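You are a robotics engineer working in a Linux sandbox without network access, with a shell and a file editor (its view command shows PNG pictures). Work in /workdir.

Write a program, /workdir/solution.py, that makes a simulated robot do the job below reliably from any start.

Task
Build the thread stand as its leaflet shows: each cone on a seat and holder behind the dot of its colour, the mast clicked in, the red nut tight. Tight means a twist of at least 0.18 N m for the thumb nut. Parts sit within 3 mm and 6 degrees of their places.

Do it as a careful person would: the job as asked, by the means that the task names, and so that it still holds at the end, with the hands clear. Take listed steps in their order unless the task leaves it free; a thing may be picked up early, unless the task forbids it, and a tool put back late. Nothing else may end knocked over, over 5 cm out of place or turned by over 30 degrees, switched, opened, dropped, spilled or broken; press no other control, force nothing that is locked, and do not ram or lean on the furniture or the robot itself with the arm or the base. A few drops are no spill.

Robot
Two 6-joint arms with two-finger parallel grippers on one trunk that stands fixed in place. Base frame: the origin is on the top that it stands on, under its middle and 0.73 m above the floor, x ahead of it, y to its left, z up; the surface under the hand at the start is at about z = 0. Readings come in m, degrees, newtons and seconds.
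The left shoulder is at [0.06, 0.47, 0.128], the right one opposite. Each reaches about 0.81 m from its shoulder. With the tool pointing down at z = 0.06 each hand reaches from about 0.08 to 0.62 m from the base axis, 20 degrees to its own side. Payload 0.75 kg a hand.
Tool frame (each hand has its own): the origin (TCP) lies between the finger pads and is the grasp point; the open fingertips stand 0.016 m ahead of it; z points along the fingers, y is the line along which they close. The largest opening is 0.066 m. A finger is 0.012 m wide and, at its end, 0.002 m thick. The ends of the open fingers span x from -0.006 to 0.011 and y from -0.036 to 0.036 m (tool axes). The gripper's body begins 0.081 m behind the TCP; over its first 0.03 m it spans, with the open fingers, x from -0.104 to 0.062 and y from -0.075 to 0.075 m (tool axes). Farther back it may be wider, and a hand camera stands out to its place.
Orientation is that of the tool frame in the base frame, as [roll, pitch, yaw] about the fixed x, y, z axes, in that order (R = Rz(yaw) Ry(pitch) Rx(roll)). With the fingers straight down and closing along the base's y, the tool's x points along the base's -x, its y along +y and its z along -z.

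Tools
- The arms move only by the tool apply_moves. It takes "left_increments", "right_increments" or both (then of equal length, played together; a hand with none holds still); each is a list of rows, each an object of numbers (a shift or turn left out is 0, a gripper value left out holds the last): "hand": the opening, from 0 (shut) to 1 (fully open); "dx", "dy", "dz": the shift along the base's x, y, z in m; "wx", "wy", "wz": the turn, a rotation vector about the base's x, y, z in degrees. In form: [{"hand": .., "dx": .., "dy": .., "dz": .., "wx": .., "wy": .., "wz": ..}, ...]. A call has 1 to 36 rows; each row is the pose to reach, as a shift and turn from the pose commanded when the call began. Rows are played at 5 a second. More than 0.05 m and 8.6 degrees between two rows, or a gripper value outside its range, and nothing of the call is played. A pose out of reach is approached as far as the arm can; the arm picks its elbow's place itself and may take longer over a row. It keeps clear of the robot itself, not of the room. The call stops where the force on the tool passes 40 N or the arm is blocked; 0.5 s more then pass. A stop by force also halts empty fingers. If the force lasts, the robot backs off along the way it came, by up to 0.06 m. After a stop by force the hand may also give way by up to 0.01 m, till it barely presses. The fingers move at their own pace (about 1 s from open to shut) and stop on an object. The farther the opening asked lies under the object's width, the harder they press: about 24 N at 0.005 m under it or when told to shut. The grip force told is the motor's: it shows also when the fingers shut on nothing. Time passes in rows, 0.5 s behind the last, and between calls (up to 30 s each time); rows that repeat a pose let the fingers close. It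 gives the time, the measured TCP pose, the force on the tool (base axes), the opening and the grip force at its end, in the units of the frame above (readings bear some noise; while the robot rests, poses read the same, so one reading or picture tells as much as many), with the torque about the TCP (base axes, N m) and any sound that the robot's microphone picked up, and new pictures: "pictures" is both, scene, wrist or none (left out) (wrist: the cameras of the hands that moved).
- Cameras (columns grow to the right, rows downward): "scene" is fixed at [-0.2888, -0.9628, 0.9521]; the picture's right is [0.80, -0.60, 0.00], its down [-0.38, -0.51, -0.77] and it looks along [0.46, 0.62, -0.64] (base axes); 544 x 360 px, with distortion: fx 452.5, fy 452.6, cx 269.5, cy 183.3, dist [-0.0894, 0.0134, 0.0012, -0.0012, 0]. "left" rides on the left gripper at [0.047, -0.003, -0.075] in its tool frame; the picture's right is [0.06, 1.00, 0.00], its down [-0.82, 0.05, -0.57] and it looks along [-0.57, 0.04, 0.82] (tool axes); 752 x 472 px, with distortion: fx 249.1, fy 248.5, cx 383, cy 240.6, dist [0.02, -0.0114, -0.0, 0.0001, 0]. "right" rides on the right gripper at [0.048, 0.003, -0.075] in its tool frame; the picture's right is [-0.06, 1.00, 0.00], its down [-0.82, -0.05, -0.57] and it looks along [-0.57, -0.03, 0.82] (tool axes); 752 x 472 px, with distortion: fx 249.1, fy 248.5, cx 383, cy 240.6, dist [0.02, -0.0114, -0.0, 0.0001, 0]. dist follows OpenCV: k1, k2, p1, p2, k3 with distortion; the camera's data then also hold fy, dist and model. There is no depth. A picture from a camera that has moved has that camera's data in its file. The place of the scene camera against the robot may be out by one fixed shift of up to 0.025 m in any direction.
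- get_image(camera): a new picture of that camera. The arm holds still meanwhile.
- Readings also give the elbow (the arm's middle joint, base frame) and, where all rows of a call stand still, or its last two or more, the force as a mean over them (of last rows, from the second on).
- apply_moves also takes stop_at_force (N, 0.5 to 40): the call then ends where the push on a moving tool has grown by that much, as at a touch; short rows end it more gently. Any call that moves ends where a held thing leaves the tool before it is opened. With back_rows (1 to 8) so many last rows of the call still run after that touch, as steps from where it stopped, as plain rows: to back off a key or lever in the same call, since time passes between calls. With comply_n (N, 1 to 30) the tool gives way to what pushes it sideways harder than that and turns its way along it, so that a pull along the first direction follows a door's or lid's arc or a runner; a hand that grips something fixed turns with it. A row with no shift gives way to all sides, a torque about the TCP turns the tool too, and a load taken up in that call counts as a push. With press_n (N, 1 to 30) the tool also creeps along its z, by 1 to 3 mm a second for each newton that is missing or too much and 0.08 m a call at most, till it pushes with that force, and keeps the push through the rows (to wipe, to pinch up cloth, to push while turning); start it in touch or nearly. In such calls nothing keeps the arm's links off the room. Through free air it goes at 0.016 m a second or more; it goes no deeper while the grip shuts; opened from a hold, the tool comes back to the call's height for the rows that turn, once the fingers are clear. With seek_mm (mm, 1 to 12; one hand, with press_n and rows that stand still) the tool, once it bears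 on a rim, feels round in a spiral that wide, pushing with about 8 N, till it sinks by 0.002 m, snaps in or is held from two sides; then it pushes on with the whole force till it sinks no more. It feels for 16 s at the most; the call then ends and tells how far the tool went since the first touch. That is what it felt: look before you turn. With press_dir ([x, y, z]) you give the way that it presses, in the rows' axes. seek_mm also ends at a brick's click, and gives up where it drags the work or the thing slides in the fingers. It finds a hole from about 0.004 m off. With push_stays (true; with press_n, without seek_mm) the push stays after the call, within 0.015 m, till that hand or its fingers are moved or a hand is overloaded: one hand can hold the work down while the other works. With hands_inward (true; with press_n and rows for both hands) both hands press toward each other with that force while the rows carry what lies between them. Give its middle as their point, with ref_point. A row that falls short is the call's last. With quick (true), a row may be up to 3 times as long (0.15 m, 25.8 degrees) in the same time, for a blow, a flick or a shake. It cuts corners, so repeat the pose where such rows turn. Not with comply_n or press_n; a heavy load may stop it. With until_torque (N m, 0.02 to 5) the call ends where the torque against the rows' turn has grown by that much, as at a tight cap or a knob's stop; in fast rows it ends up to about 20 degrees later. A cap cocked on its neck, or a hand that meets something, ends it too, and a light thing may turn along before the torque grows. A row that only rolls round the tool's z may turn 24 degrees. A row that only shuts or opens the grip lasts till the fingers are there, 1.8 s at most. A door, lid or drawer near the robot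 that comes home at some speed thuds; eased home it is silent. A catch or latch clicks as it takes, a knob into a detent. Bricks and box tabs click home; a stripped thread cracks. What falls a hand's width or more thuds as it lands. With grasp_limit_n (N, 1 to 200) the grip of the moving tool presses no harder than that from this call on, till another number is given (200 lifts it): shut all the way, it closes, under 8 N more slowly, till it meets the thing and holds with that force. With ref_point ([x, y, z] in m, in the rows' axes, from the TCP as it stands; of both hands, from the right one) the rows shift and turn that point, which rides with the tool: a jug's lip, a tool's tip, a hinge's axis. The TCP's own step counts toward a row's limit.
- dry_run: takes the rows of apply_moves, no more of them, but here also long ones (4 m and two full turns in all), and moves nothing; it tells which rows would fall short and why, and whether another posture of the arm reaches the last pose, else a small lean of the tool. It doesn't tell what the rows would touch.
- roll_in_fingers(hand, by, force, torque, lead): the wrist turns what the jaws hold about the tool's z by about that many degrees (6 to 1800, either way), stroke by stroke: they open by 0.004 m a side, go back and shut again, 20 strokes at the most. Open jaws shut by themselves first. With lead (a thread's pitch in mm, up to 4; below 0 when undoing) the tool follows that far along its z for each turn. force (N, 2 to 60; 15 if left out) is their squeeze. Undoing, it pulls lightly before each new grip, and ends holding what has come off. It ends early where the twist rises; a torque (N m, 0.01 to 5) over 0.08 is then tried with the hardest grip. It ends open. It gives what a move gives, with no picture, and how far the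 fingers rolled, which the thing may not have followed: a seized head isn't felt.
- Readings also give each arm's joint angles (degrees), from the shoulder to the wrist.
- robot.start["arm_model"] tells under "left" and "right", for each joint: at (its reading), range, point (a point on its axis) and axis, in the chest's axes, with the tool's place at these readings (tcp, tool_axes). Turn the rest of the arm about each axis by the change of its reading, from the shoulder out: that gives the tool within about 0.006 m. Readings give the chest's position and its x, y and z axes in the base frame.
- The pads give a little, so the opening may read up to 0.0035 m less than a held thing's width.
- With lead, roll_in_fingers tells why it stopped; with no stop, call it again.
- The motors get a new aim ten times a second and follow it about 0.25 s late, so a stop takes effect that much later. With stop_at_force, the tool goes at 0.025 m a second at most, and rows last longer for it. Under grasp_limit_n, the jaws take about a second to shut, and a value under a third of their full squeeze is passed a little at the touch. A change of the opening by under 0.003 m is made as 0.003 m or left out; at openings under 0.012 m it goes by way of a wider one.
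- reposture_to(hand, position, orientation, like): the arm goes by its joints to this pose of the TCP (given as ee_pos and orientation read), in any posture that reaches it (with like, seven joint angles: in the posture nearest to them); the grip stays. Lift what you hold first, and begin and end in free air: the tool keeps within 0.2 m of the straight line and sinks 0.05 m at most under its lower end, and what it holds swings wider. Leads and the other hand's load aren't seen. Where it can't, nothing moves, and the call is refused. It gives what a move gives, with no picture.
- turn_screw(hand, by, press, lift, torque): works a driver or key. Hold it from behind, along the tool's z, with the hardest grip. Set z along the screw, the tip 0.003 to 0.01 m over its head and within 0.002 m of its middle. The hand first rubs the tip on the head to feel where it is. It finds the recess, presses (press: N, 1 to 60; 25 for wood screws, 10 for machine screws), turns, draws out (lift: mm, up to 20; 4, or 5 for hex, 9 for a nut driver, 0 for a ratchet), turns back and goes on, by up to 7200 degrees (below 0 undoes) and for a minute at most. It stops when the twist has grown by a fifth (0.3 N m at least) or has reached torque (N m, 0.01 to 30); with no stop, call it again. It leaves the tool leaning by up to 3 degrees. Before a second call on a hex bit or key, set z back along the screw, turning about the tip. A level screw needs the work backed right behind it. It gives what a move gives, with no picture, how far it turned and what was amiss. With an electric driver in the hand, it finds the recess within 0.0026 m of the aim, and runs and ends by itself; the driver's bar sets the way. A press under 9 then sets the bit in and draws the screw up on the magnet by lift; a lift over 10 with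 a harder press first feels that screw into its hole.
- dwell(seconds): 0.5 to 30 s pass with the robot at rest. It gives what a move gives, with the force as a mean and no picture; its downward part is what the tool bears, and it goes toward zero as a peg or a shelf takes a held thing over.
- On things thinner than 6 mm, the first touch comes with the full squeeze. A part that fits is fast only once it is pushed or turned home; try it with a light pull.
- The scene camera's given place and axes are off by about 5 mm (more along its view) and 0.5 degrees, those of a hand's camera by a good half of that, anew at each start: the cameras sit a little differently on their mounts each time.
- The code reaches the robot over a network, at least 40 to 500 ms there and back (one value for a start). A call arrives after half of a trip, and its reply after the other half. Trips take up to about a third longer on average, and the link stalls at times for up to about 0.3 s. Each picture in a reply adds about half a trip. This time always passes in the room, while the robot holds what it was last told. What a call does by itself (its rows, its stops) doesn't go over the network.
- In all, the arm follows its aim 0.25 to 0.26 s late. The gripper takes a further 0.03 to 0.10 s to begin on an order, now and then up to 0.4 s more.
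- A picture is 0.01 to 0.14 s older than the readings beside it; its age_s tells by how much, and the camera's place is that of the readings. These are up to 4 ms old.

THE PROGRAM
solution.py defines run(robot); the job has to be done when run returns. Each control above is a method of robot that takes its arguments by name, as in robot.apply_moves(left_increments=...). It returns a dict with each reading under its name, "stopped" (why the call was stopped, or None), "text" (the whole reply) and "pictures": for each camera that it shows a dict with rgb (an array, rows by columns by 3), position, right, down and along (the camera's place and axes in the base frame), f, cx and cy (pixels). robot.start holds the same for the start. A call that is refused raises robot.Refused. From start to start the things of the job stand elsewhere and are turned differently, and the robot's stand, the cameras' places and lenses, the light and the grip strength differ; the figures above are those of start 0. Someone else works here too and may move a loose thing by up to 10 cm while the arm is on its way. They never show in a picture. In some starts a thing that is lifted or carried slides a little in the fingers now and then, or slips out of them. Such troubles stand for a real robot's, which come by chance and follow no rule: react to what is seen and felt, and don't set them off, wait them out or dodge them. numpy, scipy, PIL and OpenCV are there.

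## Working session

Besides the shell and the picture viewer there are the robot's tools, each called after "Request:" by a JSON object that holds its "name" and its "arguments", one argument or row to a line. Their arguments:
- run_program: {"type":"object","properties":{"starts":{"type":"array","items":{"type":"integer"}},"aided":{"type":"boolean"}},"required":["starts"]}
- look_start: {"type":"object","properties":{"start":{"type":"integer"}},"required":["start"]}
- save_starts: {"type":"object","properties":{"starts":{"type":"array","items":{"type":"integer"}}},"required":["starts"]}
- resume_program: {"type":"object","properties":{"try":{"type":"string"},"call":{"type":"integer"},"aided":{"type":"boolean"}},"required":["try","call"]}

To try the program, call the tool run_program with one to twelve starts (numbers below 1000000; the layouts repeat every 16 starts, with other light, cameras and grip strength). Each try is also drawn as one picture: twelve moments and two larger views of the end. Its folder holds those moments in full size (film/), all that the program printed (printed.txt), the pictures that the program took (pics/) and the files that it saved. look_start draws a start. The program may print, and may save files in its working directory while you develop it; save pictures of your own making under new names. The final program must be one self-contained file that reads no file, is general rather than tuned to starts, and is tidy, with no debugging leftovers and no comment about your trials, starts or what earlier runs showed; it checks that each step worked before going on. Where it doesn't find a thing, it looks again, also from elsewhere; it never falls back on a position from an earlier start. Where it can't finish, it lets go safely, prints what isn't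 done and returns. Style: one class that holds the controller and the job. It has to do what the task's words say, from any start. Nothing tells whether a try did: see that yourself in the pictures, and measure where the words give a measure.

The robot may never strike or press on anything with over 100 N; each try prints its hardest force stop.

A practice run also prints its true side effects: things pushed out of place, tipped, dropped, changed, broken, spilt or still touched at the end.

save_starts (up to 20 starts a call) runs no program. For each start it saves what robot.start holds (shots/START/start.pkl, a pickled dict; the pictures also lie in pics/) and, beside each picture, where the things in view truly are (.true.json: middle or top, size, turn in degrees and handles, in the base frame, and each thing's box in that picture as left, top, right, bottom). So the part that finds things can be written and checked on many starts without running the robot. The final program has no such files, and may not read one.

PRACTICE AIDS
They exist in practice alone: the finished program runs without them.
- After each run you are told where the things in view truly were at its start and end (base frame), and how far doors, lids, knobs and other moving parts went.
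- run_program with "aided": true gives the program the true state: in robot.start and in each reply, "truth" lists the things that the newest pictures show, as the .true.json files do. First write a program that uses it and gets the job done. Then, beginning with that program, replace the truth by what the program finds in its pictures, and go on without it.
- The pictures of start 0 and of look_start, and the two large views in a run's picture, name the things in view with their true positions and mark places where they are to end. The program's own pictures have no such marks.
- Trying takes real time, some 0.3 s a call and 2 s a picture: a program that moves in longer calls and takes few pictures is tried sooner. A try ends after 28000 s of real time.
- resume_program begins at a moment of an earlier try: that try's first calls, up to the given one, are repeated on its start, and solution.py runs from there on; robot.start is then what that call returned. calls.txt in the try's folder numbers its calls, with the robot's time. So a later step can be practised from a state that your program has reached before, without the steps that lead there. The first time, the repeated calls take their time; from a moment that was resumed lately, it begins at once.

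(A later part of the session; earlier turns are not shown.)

```bash
cd /workdir && cat src/40_arm.py src/50_see.py
```

```text
class Unfinished(Exception):
    """The job can't go on."""


class Setback(Exception):
    """A step has to be begun anew."""


class ThreadStandBuilder:
    """The controller of both arms, and the job."""

    def __init__(self, robot):
        self.robot = robot
        self.random = np.random.default_rng(0)
        self.arms = {side: self.new_arm(side, robot.start) for side in SHOULDER}
        self.fixtures = [thing("arm base", shift(*at[:2])) for at in SHOULDER.values()]
        self.fixtures.append(thing("camera pole", shift()))
        self.parts, self.sightings, self.sites = [], [], []
        self.plate = self.block = self.leaflet = self.dot_colours = None
        self.floor = 0.24  # the hands stay above the tallest part until all are found

    # ------------------------------------------------------------ the arms' state

    def new_arm(self, side, reply):
        picture = reply["pictures"][side]
        lens = np.array([[picture["f"], 0, picture["cx"]], [0, picture["fy"], picture["cy"]], [0, 0, 1]])
        size = picture["rgb"].shape[1::-1]
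        arm = Record(side=side, held=None, errors=np.zeros(15), lead=np.zeros(6), wood=WOOD, finger_views=[],
                     focal=np.diag(lens)[:2], centre=lens[:2, 2], cameras=[],
                     straighten=cv2.initUndistortRectifyMap(lens, np.array(picture["dist"], float), None, lens, size,
                                                            cv2.CV_32FC2)[0])
        self.take_readings(arm, reply)
        arm.command = forward(side, arm.q - SAG_PER_LOAD * gravity_load(arm.q))
        camera = shift(*picture["position"])
        camera[:3, :3] = Rotation.from_matrix(np.transpose([picture[k] for k in ("right", "down", "along")])).as_matrix()
        arm.mount = arm.told_mount = inverse(forward(side, arm.q)) @ camera
        return arm

    @staticmethod
    def take_readings(arm, reply):
        pose = shift(*reply[arm.side + "_ee_pos"])
        pose[:3, :3] = Rotation.from_euler("xyz", reply[arm.side + "_orientation"], degrees=True).as_matrix()
        arm.q, arm.opening = joints_for(arm.side, pose), reply[arm.side + "_width"]

    @staticmethod
    def joint_errors(errors, q):
        return errors[:6] + gravity_load(q) * np.r_[0, errors[[6, 7, 8, 8]], 0]

    def tool(self, arm, q=None, errors=None):
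        """The true pose of the tool at the joint readings q."""
        q, errors = arm.q if q is None else q, arm.errors if errors is None else errors
        return forward(arm.side, q + self.joint_errors(errors, q)) @ from_twist(errors[9:])

    def solve(self, arm, tool):
        """The joint readings at which the tool truly has this pose; NaN where it can't."""
        q = joints_for(arm.side, tool @ inverse(from_twist(arm.errors[9:])))
        q = q - self.joint_errors(arm.errors, q - arm.errors[:6])
        return np.where(((JOINT_LOW < q) & (q < JOINT_HIGH)).all(-1, keepdims=True), q, np.nan)

    # ------------------------------------------------------------ moving

    def command(self, arm, poses, opening=None, **options):
        """Sends the poses, as the robot reckons them, in as few calls as it takes."""
        for first in range(0, len(poses), 36):
            rows = [dict(zip(("dx", "dy", "dz", "wx", "wy", "wz"),
                             (difference(pose, arm.command) / [1, 1, 1, DEG, DEG, DEG]).tolist()))
                    for pose in poses[first:first + 36]]
            if opening is not None:
                rows[0]["hand"] = float(np.clip(opening / FULL_OPENING, 0, 1))
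            reply = self.robot.apply_moves(**{arm.side + "_increments": rows}, **options)
            self.take_readings(arm, reply)
            arm.command = poses[first + len(rows) - 1]
            if reply["stopped"] or "press_n" in options:
                self.forget_command(arm)
                break
        return reply

    def play(self, arm, path, opening=None, touching=False, **options):
        """Plays joint angles as rows, each led by what sag and friction will take away."""
        aims, lead, previous = [], arm.lead, arm.q
        for q in path:
            lead = (lead + FRICTION_LEAD * (q - previous) / (0.06 * DEG)).clip(-FRICTION_LEAD, FRICTION_LEAD)
            aims.append(q - SAG_PER_LOAD * gravity_load(q) + lead)
            previous = q
        poses = [arm.command]
        for goal in forward(arm.side, np.array(aims)):
            start, step = poses[-1], difference(goal, poses[-1])
            pieces = int(max(np.linalg.norm(step[:3]) / 0.045, np.linalg.norm(step[3:]) / (8 * DEG))) + 1
            poses += [moved(start, step * k / pieces) for k in range(1, pieces + 1)]
        before, arm.lead = arm.q, lead
        reply = self.command(arm, poses[1:], opening, **options)
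        if not touching and not reply["stopped"]:
            balanced = arm.q - SAG_PER_LOAD * gravity_load(arm.q)
            implied = joints_for(arm.side, arm.command) - balanced
            arm.lead = np.where(np.abs(arm.q - before) > 0.3 * DEG, lead, implied.clip(-FRICTION_LEAD, FRICTION_LEAD))
            arm.command = forward(arm.side, balanced + 0.8 * arm.lead + 0.2 * implied)
        return reply

    @staticmethod
    def forget_command(arm):
        """After a call that ended by itself, the robot's aim is where the arm stands."""
        arm.lead = np.zeros(6)
        arm.command = forward(arm.side, arm.q)

    def slide(self, arm, goal, pace=0.015, **options):
        """Moves the tool on a straight line, by pace a row."""
        start = self.tool(arm)
        step = difference(goal, start)
        count = int(max(np.linalg.norm(step[:3]), 0.2 * np.linalg.norm(step[3:])) / pace) + 1
        path = self.solve(arm, np.array([moved(start, step * k / count) for k in range(1, count + 1)]))
        path = path[np.isfinite(path[:, 0])]
        return self.play(arm, np.vstack([path, path[-1:]]) if len(path) else [arm.q], **options)

    def settle(self, arm, goal, across=0.7 * MM, along=1.5 * MM, tries=4):
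        """Corrects the tool's pose in free air until the readings agree with the goal."""
        for attempt in range(tries + 1):
            error = difference(goal, self.tool(arm))
            if np.linalg.norm(error[:2]) < across and abs(error[2]) < along and np.linalg.norm(error[3:]) < 0.8 * DEG:
                return True
            if attempt < tries:
                self.slide(arm, goal)
        return False

    def set_opening(self, arm, opening, **options):
        """Moves only the fingers."""
        row = {"hand": float(np.clip(opening / FULL_OPENING, 0, 1))}
        self.take_readings(arm, self.robot.apply_moves(**{arm.side + "_increments": [row, row]}, **options))

    # ------------------------------------------------------------ keeping clear

    def obstacles(self):
        held = [arm.held.part for arm in self.arms.values() if arm.held]
        return [t for t in [*self.fixtures, self.plate, self.block, self.leaflet, *self.parts]
                if t and not any(t is part for part in held)]

    def balls(self, arm, q):
        frames = link_frames(arm.side, q + arm.errors[:6])
        return np.stack([frames[..., link, :3, :] @ np.r_[at, 1] for link, at, _ in BALLS], -2)

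    def gaps(self, arm, q, opening, obstacles, load=None):
        """For each row of q, the gaps to the table, to the other arm and to each solid near by."""
        carried = both_fingers(FINGER_POINTS, opening)
        if load:
            carried = np.vstack([carried, apply(load.pose, load.part.shape.skin)])
        balls, sizes = self.balls(arm, q), np.array([ball[2] for ball in BALLS])
        points = np.concatenate([balls, apply(self.tool(arm, q), carried)], 1)
        radii = np.r_[sizes, np.zeros(len(carried))]
        other, = (a for a in self.arms.values() if a is not arm)
        theirs = np.vstack([self.balls(other, other.q), self.tool(other)[:3, 3]])
        apart = np.linalg.norm(balls[:, :, None] - theirs, axis=3) - sizes[:, None] - np.r_[sizes, 0.07]
        hand = np.r_[[ball[0] == 6 for ball in BALLS], np.ones(len(carried), bool)]
        columns = [(points[..., 2] - radii)[:, hand].min(1) - self.floor, apart.min((1, 2)) - 0.03]
        for obstacle in obstacles:
            for corners, planes in zip(obstacle.shape.corners, obstacle.shape.planes):
                corners = apply(obstacle.pose, corners)
                low, high = corners.min(0) - 0.025, corners.max(0) + 0.025
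                rows, at = np.nonzero((points[..., 1] + radii > low[1]) & (points[..., 1] - radii < high[1])
                                      & (points[..., 0] + radii > low[0]) & (points[..., 0] - radii < high[0])
                                      & (points[..., 2] - radii < high[2]))
                if len(rows):
                    planes = planes @ inverse(obstacle.pose)
                    columns.append(np.full(len(q), 0.025))
                    np.minimum.at(columns[-1], rows, (points[rows, at] @ planes[:, :3].T + planes[:, 3]).max(1) - radii[at])
        return np.transpose(columns)

    def joint_line(self, arm, a, b, pace):
        step = difference(*self.tool(arm, np.array([b, a])))
        count = int(max(np.linalg.norm(step[:3]), 0.2 * np.abs(b - a).max(), 0.2 * np.linalg.norm(step[3:])) / pace) + 1
        return np.linspace(a, b, count + 1)[1:]

    def route(self, arm, goal, opening):
        """The shortest way through a few via poses that keeps clear of everything; or None."""
        obstacles, ends = self.obstacles(), np.array([arm.q, goal])
        tools = self.tool(arm, ends)
        rises = shift(z=np.array([0.02, 0.045, 0.075, 0.11, 0.15, 0.2, 0.25]))
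        between = self.tool(arm, ends[0] + self.random.uniform(0, 1, (60, 1)) * (ends[1] - ends[0]))
        between = shift(*self.random.uniform((-0.14, -0.12, 0), (0.06, 0.12, 0.22), (60, 3)).T) @ between
        nodes = np.vstack([ends, self.solve(arm, np.vstack([rises @ tools[0], rises @ tools[1], between]))])
        nodes = nodes[np.isfinite(nodes[:, 0])]
        at_ends = self.gaps(arm, ends, opening, obstacles, arm.held).min(1)

        def clear(q):
            away = np.linalg.norm(self.tool(arm, q)[:, None, :3, 3] - tools[:, :3, 3], axis=2)
            need = (at_ends - 3 * MM + 0.25 * away).min(1).clip(max=0.016)
            return self.gaps(arm, q, opening, obstacles, arm.held).min(1) > need

        nodes = nodes[clear(nodes) | (np.arange(len(nodes)) < 2)]
        places = self.tool(arm, nodes)[:, :3, 3]
        lengths = (np.linalg.norm(places[:, None] - places, axis=2) + 0.01
                   + 0.08 * np.abs(nodes[:, None] - nodes).max(2))
        checked = set()
        while True:
            total, before = dijkstra(lengths, indices=1, return_predecessors=True)
            if not np.isfinite(total[0]):
                return None
            way = [0]
            while way[-1] != 1:
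                way.append(before[way[-1]])
            for a, b in zip(way, way[1:]):
                if (a, b) not in checked and not clear(self.joint_line(arm, nodes[a], nodes[b], 0.012)).all():
                    lengths[a, b] = lengths[b, a] = np.inf
                    break
                checked.add((a, b))
            else:
                return nodes[way]

    def travel(self, arm, goal, opening=None):
        """Goes to the joint angles round all obstacles; tells whether it got there."""
        way = self.route(arm, goal, max(arm.opening, opening or 0))
        if way is None:
            return False
        pace = 0.02 if arm.held else 0.028
        legs = [self.joint_line(arm, a, b, pace) for a, b in zip(way, way[1:])]
        return not self.play(arm, np.vstack([rows for leg in legs for rows in (leg, leg[-1:])]), opening)["stopped"]

    def parking(self, arm):
        return self.solve(arm, shift(*PARKED[arm.side]) @ pointing(0, 0))

    def park(self, arm):
        if np.abs(arm.q - self.parking(arm)).max() > 5 * DEG:
            self.travel(arm, self.parking(arm))

    def engage(self, arm):
        """Gets the other arm out of this one's way."""
        for other in self.arms.values():
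            if other is not arm:
                self.park(other)

    # ------------------------------------------------------------ seeing

    def look(self, arm):
        """A new picture of the arm's camera, straightened, with the fingers masked out."""
        reply = self.robot.apply_moves(**{arm.side + "_increments": [{"dz": 0.0}]}, pictures="wrist")
        self.take_readings(arm, reply)
        rgb = reply["pictures"][arm.side]["rgb"].astype(np.float32)
        image = cv2.GaussianBlur(cv2.remap(rgb, arm.straighten, None, cv2.INTER_CUBIC,
                                           borderMode=cv2.BORDER_REPLICATE), (0, 0), 0.6).clip(0)
        view = Record(arm=arm, q=arm.q, opening=arm.opening, image=image, focal=arm.focal, centre=arm.centre, cache={},
                      gradients=[cv2.Sobel(image, -1, *order, ksize=1, scale=0.5) for order in ((1, 0), (0, 1))])
        if len(arm.finger_views) < 5 and not arm.held:
            self.measure_mount(view)
        view.clear = self.clear_pixels(arm, arm.opening)
        return self.place_view(view)

    def place_view(self, view):
        view.tool = self.tool(view.arm, view.q)
        view.camera = view.tool @ view.arm.mount
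        view.from_base = inverse(view.camera)
        return view

    @staticmethod
    def clear_pixels(arm, opening, fingers=True):
        rows, columns = arm.straighten.shape[:2]
        covered = ((arm.straighten < 1) | (arm.straighten > (columns - 2, rows - 2))).any(2).astype(np.uint8)
        covered[[0, -1]] = covered[:, [0, -1]] = 1
        lens = Record(from_base=inverse(arm.mount), focal=arm.focal, centre=arm.centre)
        for hull in FINGER_HULLS if fingers else ():
            for corners in np.split(both_fingers(np.array(hull) * MM, opening), 2):
                cv2.fillConvexPoly(covered, cv2.convexHull(project(lens, corners)[0].clip(-9e3, 9e3).astype(np.int32)), 1)
        return cv2.dilate(covered, np.ones((7, 7), np.uint8)) == 0

    def measure_mount(self, view):
        """Finds how the camera truly sits on the hand from the fingers' edges in its picture."""
        arm = view.arm
        dusk = view.image.max(2).clip(55, 110)
        dusk = np.dstack([dusk] * 3)
        lens = Record(camera=arm.told_mount, from_base=inverse(arm.told_mount), focal=arm.focal, centre=arm.centre,
                      clear=self.clear_pixels(arm, 0, fingers=False),
                      gradients=[cv2.Sobel(dusk, -1, *order, ksize=1, scale=0.5) for order in ((1, 0), (0, 1))])
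        fingers = Record(shape=finger_outline(view.opening), pose=shift())
        fit = fit_outline(lens, [fingers], spread_of(3, 3, 3, 0.15, 0.15, 0.15), arm.told_mount, (), (26, 14, 8, 4, 3, 2))
        if fit.support > 0.5:
            arm.finger_views.append(to_twist(inverse(fit.pose)))
            arm.mount = from_twist(np.median(arm.finger_views, 0)) @ arm.told_mount

    def stand(self):
        """The plate and what sits on it."""
        return [self.plate] + [part for part in self.parts if part.placed]

    def sight_plate(self, view, guess=None):
        """The plate's pose as this view shows it; good sightings are kept for the calibration."""
        stand = [t for t in self.stand() if t.kind in ("plate", "seat", "holder")]
        others = [t for t in self.obstacles() if not any(t is s for s in stand)] + self.in_hand(view)
        if guess is not None:
            fit = fit_outline(view, [thing("plate", guess)], spread_of(15, 15, 15, 3, 3, 3), None, others,
                              (12, 9, 7, 5, 4, 3, 2, 2))
        else:
            fit = fit_outline(view, stand, spread_of(2, 2, 2, 0.4, 0.4, 0.4), view.tool, others, (5, 3, 2))
        if fit.support < 0.45 or fit.count < 60:
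            return None
        exact = fit_outline(view, [Record(shape=t.shape, pose=fit.pose @ inverse(self.plate.pose) @ t.pose) for t in stand],
                            spread_of(3, 3, 3, 0.6, 0.6, 0.6), view.camera, others, (2,))
        doubt = (2 * inverse(exact.information + np.diag(spread_of(20, 20, 20, 4, 4, 4) ** -2))
                 + np.diag(spread_of(0.3, 0.3, 0.3, 0.07, 0.07, 0.07) ** 2))
        self.sightings.append(Record(arm=view.arm, q=view.q, plate=view.from_base @ exact.pose,
                                     weights=np.linalg.cholesky(inverse(doubt)).T))
        return fit.pose

    def calibrate(self):
        """Solves for the plate's place and each arm's errors, so that all sightings agree."""
        arms = list(self.arms.values())
        usual = np.r_[np.array([1, 1, 1, 2, 2, 3, 0.1, 0.1, 1]) * DEG, spread_of(0.5, 0.5, 0.5, 0.2, 0.2, 0.2)]
        groups = [(k, arm, [s for s in self.sightings if s.arm is arm]) for k, arm in enumerate(arms)]
        groups = [(k, arm, *(np.array([getattr(s, name) for s in seen]) for name in ("q", "plate", "weights")))
                  for k, arm, seen in groups if seen]

        def misfit(x):
            plate, errors = shift(x[0], x[1]) @ turn(2, x[2]), x[3:].reshape(2, -1)
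            terms = [(errors / usual).ravel()]
            for k, arm, q, seen, weights in groups:
                off = inverse(self.tool(arm, q, errors[k]) @ arm.mount) @ plate @ inverse(seen)
                twists = np.c_[off[:, :3, 3], Rotation.from_matrix(off[:, :3, :3]).as_rotvec()]
                terms.append((weights @ twists[..., None]).ravel())
            return np.concatenate(terms)

        old = self.plate.pose
        start = np.r_[old[:2, 3], np.arctan2(old[1, 0], old[0, 0]), arms[0].errors, arms[1].errors]
        x = least_squares(misfit, start, loss="soft_l1", f_scale=2, x_scale=0.01, max_nfev=12, ftol=1e-3).x
        arms[0].errors, arms[1].errors = x[3:].reshape(2, -1)
        change = shift(x[0], x[1]) @ turn(2, x[2]) @ inverse(old)
        for t in filter(None, [self.plate, self.block, self.leaflet, *self.parts]):
            t.pose = change @ t.pose

    @staticmethod
    def in_hand(view):
        held = view.arm.held
        return [Record(shape=held.part.shape, pose=view.tool @ held.pose)] if held else []

    def next_view(self, arm, points, worth, lowest=0.27):
        """Goes to a pose, unlike the arm's earlier ones, that shows the most of the points; and looks."""
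        x, y, z, swing, lean = self.random.uniform((0.08, -0.6, lowest, -110 * DEG, -15 * DEG),
                                                   (0.5, 0.6, 0.31, 110 * DEG, 35 * DEG), (1500, 5)).T
        shoulder = SHOULDER[arm.side]
        tools = shift(x, shoulder[1] + y, z) @ pointing(np.arctan2(y, x - shoulder[0]) + swing, lean)
        q = self.solve(arm, tools)
        usable = np.isfinite(q[:, 0]) & (np.abs(tools[:, 1, 3]) < 0.62) & ((tools[:, 1, 3] < 0.3) | (tools[:, 0, 3] < 0.3))
        q, cameras = q[usable], tools[usable] @ arm.mount
        lens = Record(from_base=inverse(cameras), focal=arm.focal, centre=arm.centre)
        roomy = cv2.erode(self.clear_pixels(arm, FULL_OPENING).astype(np.uint8), np.ones((31, 31), np.uint8))
        rays = points - cameras[:, None, :3, 3]
        distance = np.linalg.norm(rays, axis=2)
        shown = lookup(roomy, project(lens, points)[0]) * (-rays[..., 2] / distance > 0.6)
        gains = (shown * worth * np.minimum(0.4 / distance, 1.4)).sum(1) / worth.sum()
        for earlier in arm.cameras:
            apart = np.linalg.norm((cameras - earlier)[:, :3] * [0.2, 0.2, 0.2, 1], axis=(1, 2))
            gains *= 1 - 0.7 * np.exp(-(apart / 0.14) ** 2)
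        for k in np.argsort(-gains * (1 - 0.08 * np.abs(q - arm.q).max(1)))[:40]:
            if (self.gaps(arm, q[k:k + 1], FULL_OPENING, self.obstacles()).min() > 0.012
                    and self.travel(arm, q[k], None if arm.held else FULL_OPENING)):
                arm.cameras = arm.cameras[-5:] + [cameras[k]]
                worth[shown[k] > 0] *= 0.15
                break
        return self.look(arm)

    def plate_points(self):
        return apply(self.plate.pose, np.array([(x, y, PLATE_TOP) for y in PIN_Y for x in (DOT_X, 0.02)]))

    def gauge_arm(self, arm, views):
        """Calibrates the arm from several views of the plate."""
        for _ in range(10):
            if sum(s.arm is arm for s in self.sightings) >= 5:
                return True
            views.append(self.next_view(arm, self.plate_points(), np.ones(8)))
            dots = find_dots(views[-1])
            if dots or sum(s.arm is arm for s in self.sightings) >= 2:
                if self.sight_plate(views[-1], dots[0] if dots else None) is not None:
                    self.calibrate()
        return self.gauged(arm)

    def gauged(self, arm):
        return sum(s.arm is arm for s in self.sightings) >= 3
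```

```bash
cd /workdir && cat src/55_find.py src/60_plan.py
```

```text
    # ------------------------------------------------------------ finding the parts

    def match(self, view, part, spread=spread_of(9, 9, 1.2, 0.4, 0.4, 9), reaches=(4, 3, 2), ignore=None):
        """Fits the part near its pose, and rates the fit by edges and colour."""
        others = [t for t in self.obstacles() if t is not part and t is not ignore]
        others += [t for t in self.in_hand(view) if t.shape is not part.shape]
        fit = fit_outline(view, [part], spread, None, others, reaches)
        share = colour_share(view, part.colour, apply(fit.pose, part.shape.probes))[0] if part.colour else 1
        fit.quality = fit.support * min(1, fit.shown / 0.7) * min(1, 0.3 + share) * min(1, fit.count / 25)
        return fit

    def vacant(self, points, ignore=None):
        """Which of the points lie in the work area, and not under a known thing."""
        x, y = apply(inverse(self.plate.pose), points)[:, :2].T
        free = (-0.42 < x) & (x < 0.32) & (np.abs(y) < 0.52)
        for t in self.obstacles():
            if t is not ignore:
                near = free & (np.abs(points - apply(t.pose, t.shape.middle))[:, :2] < t.shape.reach).all(1)
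                free[near] = distance_to(t.shape, apply(inverse(t.pose), points[near] * [1, 1, 0] + [0, 0, 0.008])) > 0.006
        return free

    def detect(self, view, kind, colour, within, rests, most=3, ignore=None):
        """Things of the kind that the view shows where within() allows, the best fitting first."""
        found = [thing(kind, pose, colour) for pose in likely_poses(view, SHAPES[kind], colour, rests, within, most)]
        for part in found:
            fit = self.match(view, part, ignore=ignore)
            part.pose, part.quality = fit.pose, fit.quality
        return sorted(found, key=lambda part: -part.quality)

    def missing(self):
        counts = [(kind, colour, count - sum((p.kind, p.colour) == (kind, colour) for p in self.parts))
                  for kind, colour, count in KIT]
        return [entry for entry in counts if entry[2]]

    def find_parts(self, views, fresh, need):
        """Adds the missing parts that one of the fresh views shows and another view confirms."""
        for kind, colour, count in self.missing():
            for view in fresh:
                for part in self.detect(view, kind, colour, self.vacant, upright(SHAPES[kind]), 2 * count + 2) if count else ():
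                    if count and part.quality > need and self.vacant(apply(part.pose, part.shape.middle[None]))[0]:
                        second = max(self.match(v, part, spread_of(2, 2, 1, 0.3, 0.3, 1.5), (3, 2)).quality
                                     for v in views if v is not view)
                        if second > need - 0.1:
                            self.parts.append(part)
                            count -= 1

    def find_again(self, view, part, radius, *known):
        """Looks for the part round its last place; tells whether the view shows it."""
        def within(points):
            return self.vacant(points, part) & (np.linalg.norm((points - part.pose[:3, 3])[:, :2], axis=1) < radius)

        found = self.detect(view, part.kind, part.colour, within, upright(part.shape), 4, part) if part.colour else []
        best = max([*known, *found], key=lambda fit: fit.quality, default=None)
        dbg('again', best and round(best.quality, 2), best and difference(best.pose, part.pose)[:3] * 1000)
        if best and best.quality > 0.5:
            part.pose = best.pose
            return True
        return False

    def search(self, part):
        """Looks from several sides for a part that is no longer where it was."""
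        arm = min((a for a in self.arms.values() if self.gauged(a)), key=lambda a: np.linalg.norm(SHOULDER[a.side] - part.pose[:3, 3]))
        self.engage(arm)
        cells = part.pose[:3, 3] * [1, 1, 0] + [(x, y, 0) for x in np.linspace(-0.15, 0.15, 7) for y in np.linspace(-0.15, 0.15, 7)]
        worth = np.ones(len(cells))
        for _ in range(4):
            if self.find_again(self.next_view(arm, cells, worth), part, 0.3):
                part.lost = False
                return
        raise Unfinished(f"a {part.kind} is lost")

    def find_leaflet(self, views):
        """Places the leaflet, which leans behind the plate, by its edges in all views."""
        shape, best = SHAPES["leaflet"], []
        places = np.array([(x, y, 0) for x in np.arange(0.06, 0.17, 0.003) for y in np.arange(-0.08, 0.08, 0.005)])
        places = apply(self.plate.pose, places)
        for rest in turn(2, np.arange(-6, 6.1, 1.5) * DEG):
            samples = np.c_[apply(rest, shape.edges[::2, :3]), shape.edges[::2, 3:] @ rest[:3, :3].T]
            scores = sum(edge_scores(view, places, samples) ** 2 for view in views)
            best.append((scores.max(), shift(*places[scores.argmax()]) @ rest))
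        self.leaflet = thing("leaflet", max(best, key=lambda b: b[0])[1])

    def split_mast(self):
        mast, = (part for part in self.parts if part.kind == "mast in block")
        self.block = thing("block", mast.pose)
        vars(mast).update(vars(thing("mast", mast.pose @ shift(z=MAST_FOOT))))

    def survey(self):
        """Finds the plate, calibrates the right arm on it and finds the parts."""
        right, left = self.arms["right"], self.arms["left"]
        row = np.array([(x, y, 0) for x in (0.3, 0.38) for y in np.arange(-0.5, 0.1, 0.04)])
        worth, views = np.ones(len(row)), []
        self.engage(right)
        while self.plate is None and len(views) < 12:
            views.append(self.next_view(right, row, worth))
            dots = find_dots(views[-1])
            if dots:
                self.plate, self.dot_colours = thing("plate", dots[0]), dots[1]
                self.sight_plate(views[-1], dots[0])
        if self.plate is None or not self.gauge_arm(right, views):
            raise Unfinished("the base plate was not found")
        cells = np.array([(x, y, 0) for x in np.arange(-0.33, 0.21, 0.04) for y in np.arange(-0.38, 0.39, 0.04)
                          if x < 0.1 or abs(y) > 0.2])
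        cells = apply(self.plate.pose, cells)
        cells = cells[np.linalg.norm(cells - SHOULDER["right"] * [1, 1, 0], axis=1) > 0.12]
        worth = np.ones(len(cells))
        views += [self.next_view(right, cells, worth) for _ in range(3)]
        if self.plate.pose[1, 3] > -0.3:
            self.engage(left)
            self.gauge_arm(left, views)
        self.find_leaflet([self.place_view(view) for view in views])
        for need in (0.75, 0.55):
            self.find_parts(views, views[::-1], need)
        for attempt in range(16):
            if not self.missing():
                self.floor = 0.0
                self.split_mast()
                self.fixtures.append(thing("other kits", self.plate.pose))
                return
            arm = left if attempt // 4 % 2 and self.gauged(left) else right
            self.engage(arm)
            views.append(self.next_view(arm, cells, worth))
            self.find_parts(views, views[-1:], 0.55)
        raise Unfinished("not found: " + ", ".join(f"{colour} {kind}" for kind, colour, _ in self.missing()))
    # ------------------------------------------------------------ planning a grasp

    def rate(self, arm, tools, rise, opening, part):
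        """The cost of coming down by rise to each of the tool poses; infinite where it can't be done."""
        q = self.solve(arm, shift(z=np.linspace(0, rise, 3))[:, None] @ tools)
        able, costs = np.isfinite(q).all((0, 2)), np.full(len(tools), np.inf)
        if able.any():
            q = q[:, able]
            gaps = self.gaps(arm, q.reshape(-1, 6), opening, [t for t in self.obstacles() if t is not part])
            gaps = np.delete(gaps, 1, axis=1).reshape(3, able.sum(), -1).min(0)
            margins = np.minimum(q - JOINT_LOW, JOINT_HIGH - q).min(0)
            costs[able] = (3 * ((1 - gaps / 0.025).clip(0) ** 4).sum(1) + ((1 - margins / (18 * DEG)).clip(0) ** 2).sum(1)
                           + 0.1 * (q[0, :, [3, 5]] ** 2).sum(0) + np.where(gaps.min(1) > 1.2 * MM, 0, np.inf))
        return costs

    @staticmethod
    def symmetries(shape):
        return turn(2, np.arange(0, 2 * np.pi - 0.01, 2 * np.pi / (shape.turns or 24)))

    def grasps(self, part, lean):
        """Tool poses that take the part at this lean from its axis, with the fingertips clear of the table."""
        shape = part.shape
        turns = self.symmetries(shape)
        if not shape.turns:
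            turns = turn(2, np.arctan2(part.pose[2, 1], part.pose[2, 0])) @ turns
        tools = part.pose @ shift(z=shape.grip) @ turns @ pointing(0, lean) @ shift(*-PAD * [part.kind != "nut", 1, 1])
        tools = tools[(np.abs(tools[:, 2, 1]) < 0.1) & (tools[:, 2, 2] < -0.5)]
        lowest = apply(tools, np.array(FINGER_HULLS[0]) * MM)[..., 2].min(1)
        return shift(z=(3.2 * MM - lowest).clip(0)) @ tools

    @staticmethod
    def approach_height(part, tool):
        """How far above its grasp the tool has its fingertips well over the part."""
        return apply(part.pose, np.vstack(part.shape.corners))[:, 2].max() + 0.045 - tool[2, 3]

    @staticmethod
    def delivering(pose, in_hand):
        """The tool's pose with the part at this pose, or higher if the fingertips reach below the part."""
        lowest = apply(inverse(in_hand), np.array(FINGER_HULLS[0]) * MM)[:, 2].min()
        return shift(z=max(1.8 * MM - lowest, 0)) @ pose @ inverse(in_hand)

    def best_delivery(self, arm, part, in_hand, site):
        """The cost and the tool pose of the best way to put the part, held so, on the site."""
        tools = self.delivering(self.site_pose(site) @ self.symmetries(part.shape), in_hand)
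        costs = self.rate(arm, tools, site.depth + HOVER, min(part.shape.width + 0.011, FULL_OPENING), part)
        return costs.min() + 4 * np.isinf(costs).mean() * (site.kind == "nut"), tools[costs.argmin()]

    def best_grasp(self, arm, part, site):
        """The cheapest grasp with which the arm can both take the part and put it on the site; or None."""
        plans = []
        for lean in LEANS if part.pose[2, 2] > 0.7 else LYING_LEANS:
            tools = self.grasps(part, lean)
            if len(tools):
                costs = self.rate(arm, tools, self.approach_height(part, tools[0]), part.shape.width + 0.022, part)
                if np.isfinite(costs.min()):
                    tool = tools[costs.argmin()]
                    in_hand = inverse(tool) @ part.pose
                    cost = costs.min() + self.best_delivery(arm, part, in_hand, site)[0] + 2 * lean ** 2
                    plans.append(Record(arm=arm, cost=cost, lean=lean, grasp=inverse(part.pose) @ tool, site=site))
        return min((plan for plan in plans if np.isfinite(plan.cost)), key=lambda plan: plan.cost, default=None)

    def table_sites(self, part, near):
        """Free places on the table, the nearest first, at which the part can be put down."""
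        places = apply(self.plate.pose, np.array([(x, y, 0) for x in np.arange(-0.26, 0.15, 0.02)
                                                  for y in np.arange(-0.38, 0.39, 0.02)]))
        room = np.min([distance_to(t.shape, apply(inverse(t.pose), places + [0, 0, 0.008]))
                       for t in self.obstacles() if t is not part], axis=0)
        places = places[room > 0.06]
        return [Record(kind="table", base=None, offset=shift(*place), depth=0.0)
                for place in places[np.argsort(np.linalg.norm(places[:, :2] - near[:2], axis=1))]]

    def cheapest(self, part, site):
        plans = filter(None, (self.best_grasp(arm, part, site) for arm in self.arms.values() if self.gauged(arm)))
        return min(plans, key=lambda plan: plan.cost, default=None)

    def plan(self, part, site):
        """Which arm takes the part, and how: straight to the site, or to where the other arm reaches it."""
        direct = self.cheapest(part, site)
        if direct:
            return direct
        between, relays = (part.pose[:3, 3] + self.site_pose(site)[:3, 3]) / 2, []
        for stop in self.table_sites(part, np.array([0.26, 0.5 * between[1]]))[:60:4]:
            first = self.cheapest(part, stop)
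            if first:
                pose, part.pose = part.pose, stop.offset
                onward = self.cheapest(part, site)
                part.pose = pose
                relays += [(first.cost + onward.cost, first)] if onward else []
            if len(relays) > 4:
                break
        if not relays:
            raise Unfinished(f"no way to take the {part.kind} to its place")
        return min(relays, key=lambda relay: relay[0])[1]

    @staticmethod
    def site_pose(site):
        return site.base.pose @ site.offset if site.base else site.offset
```

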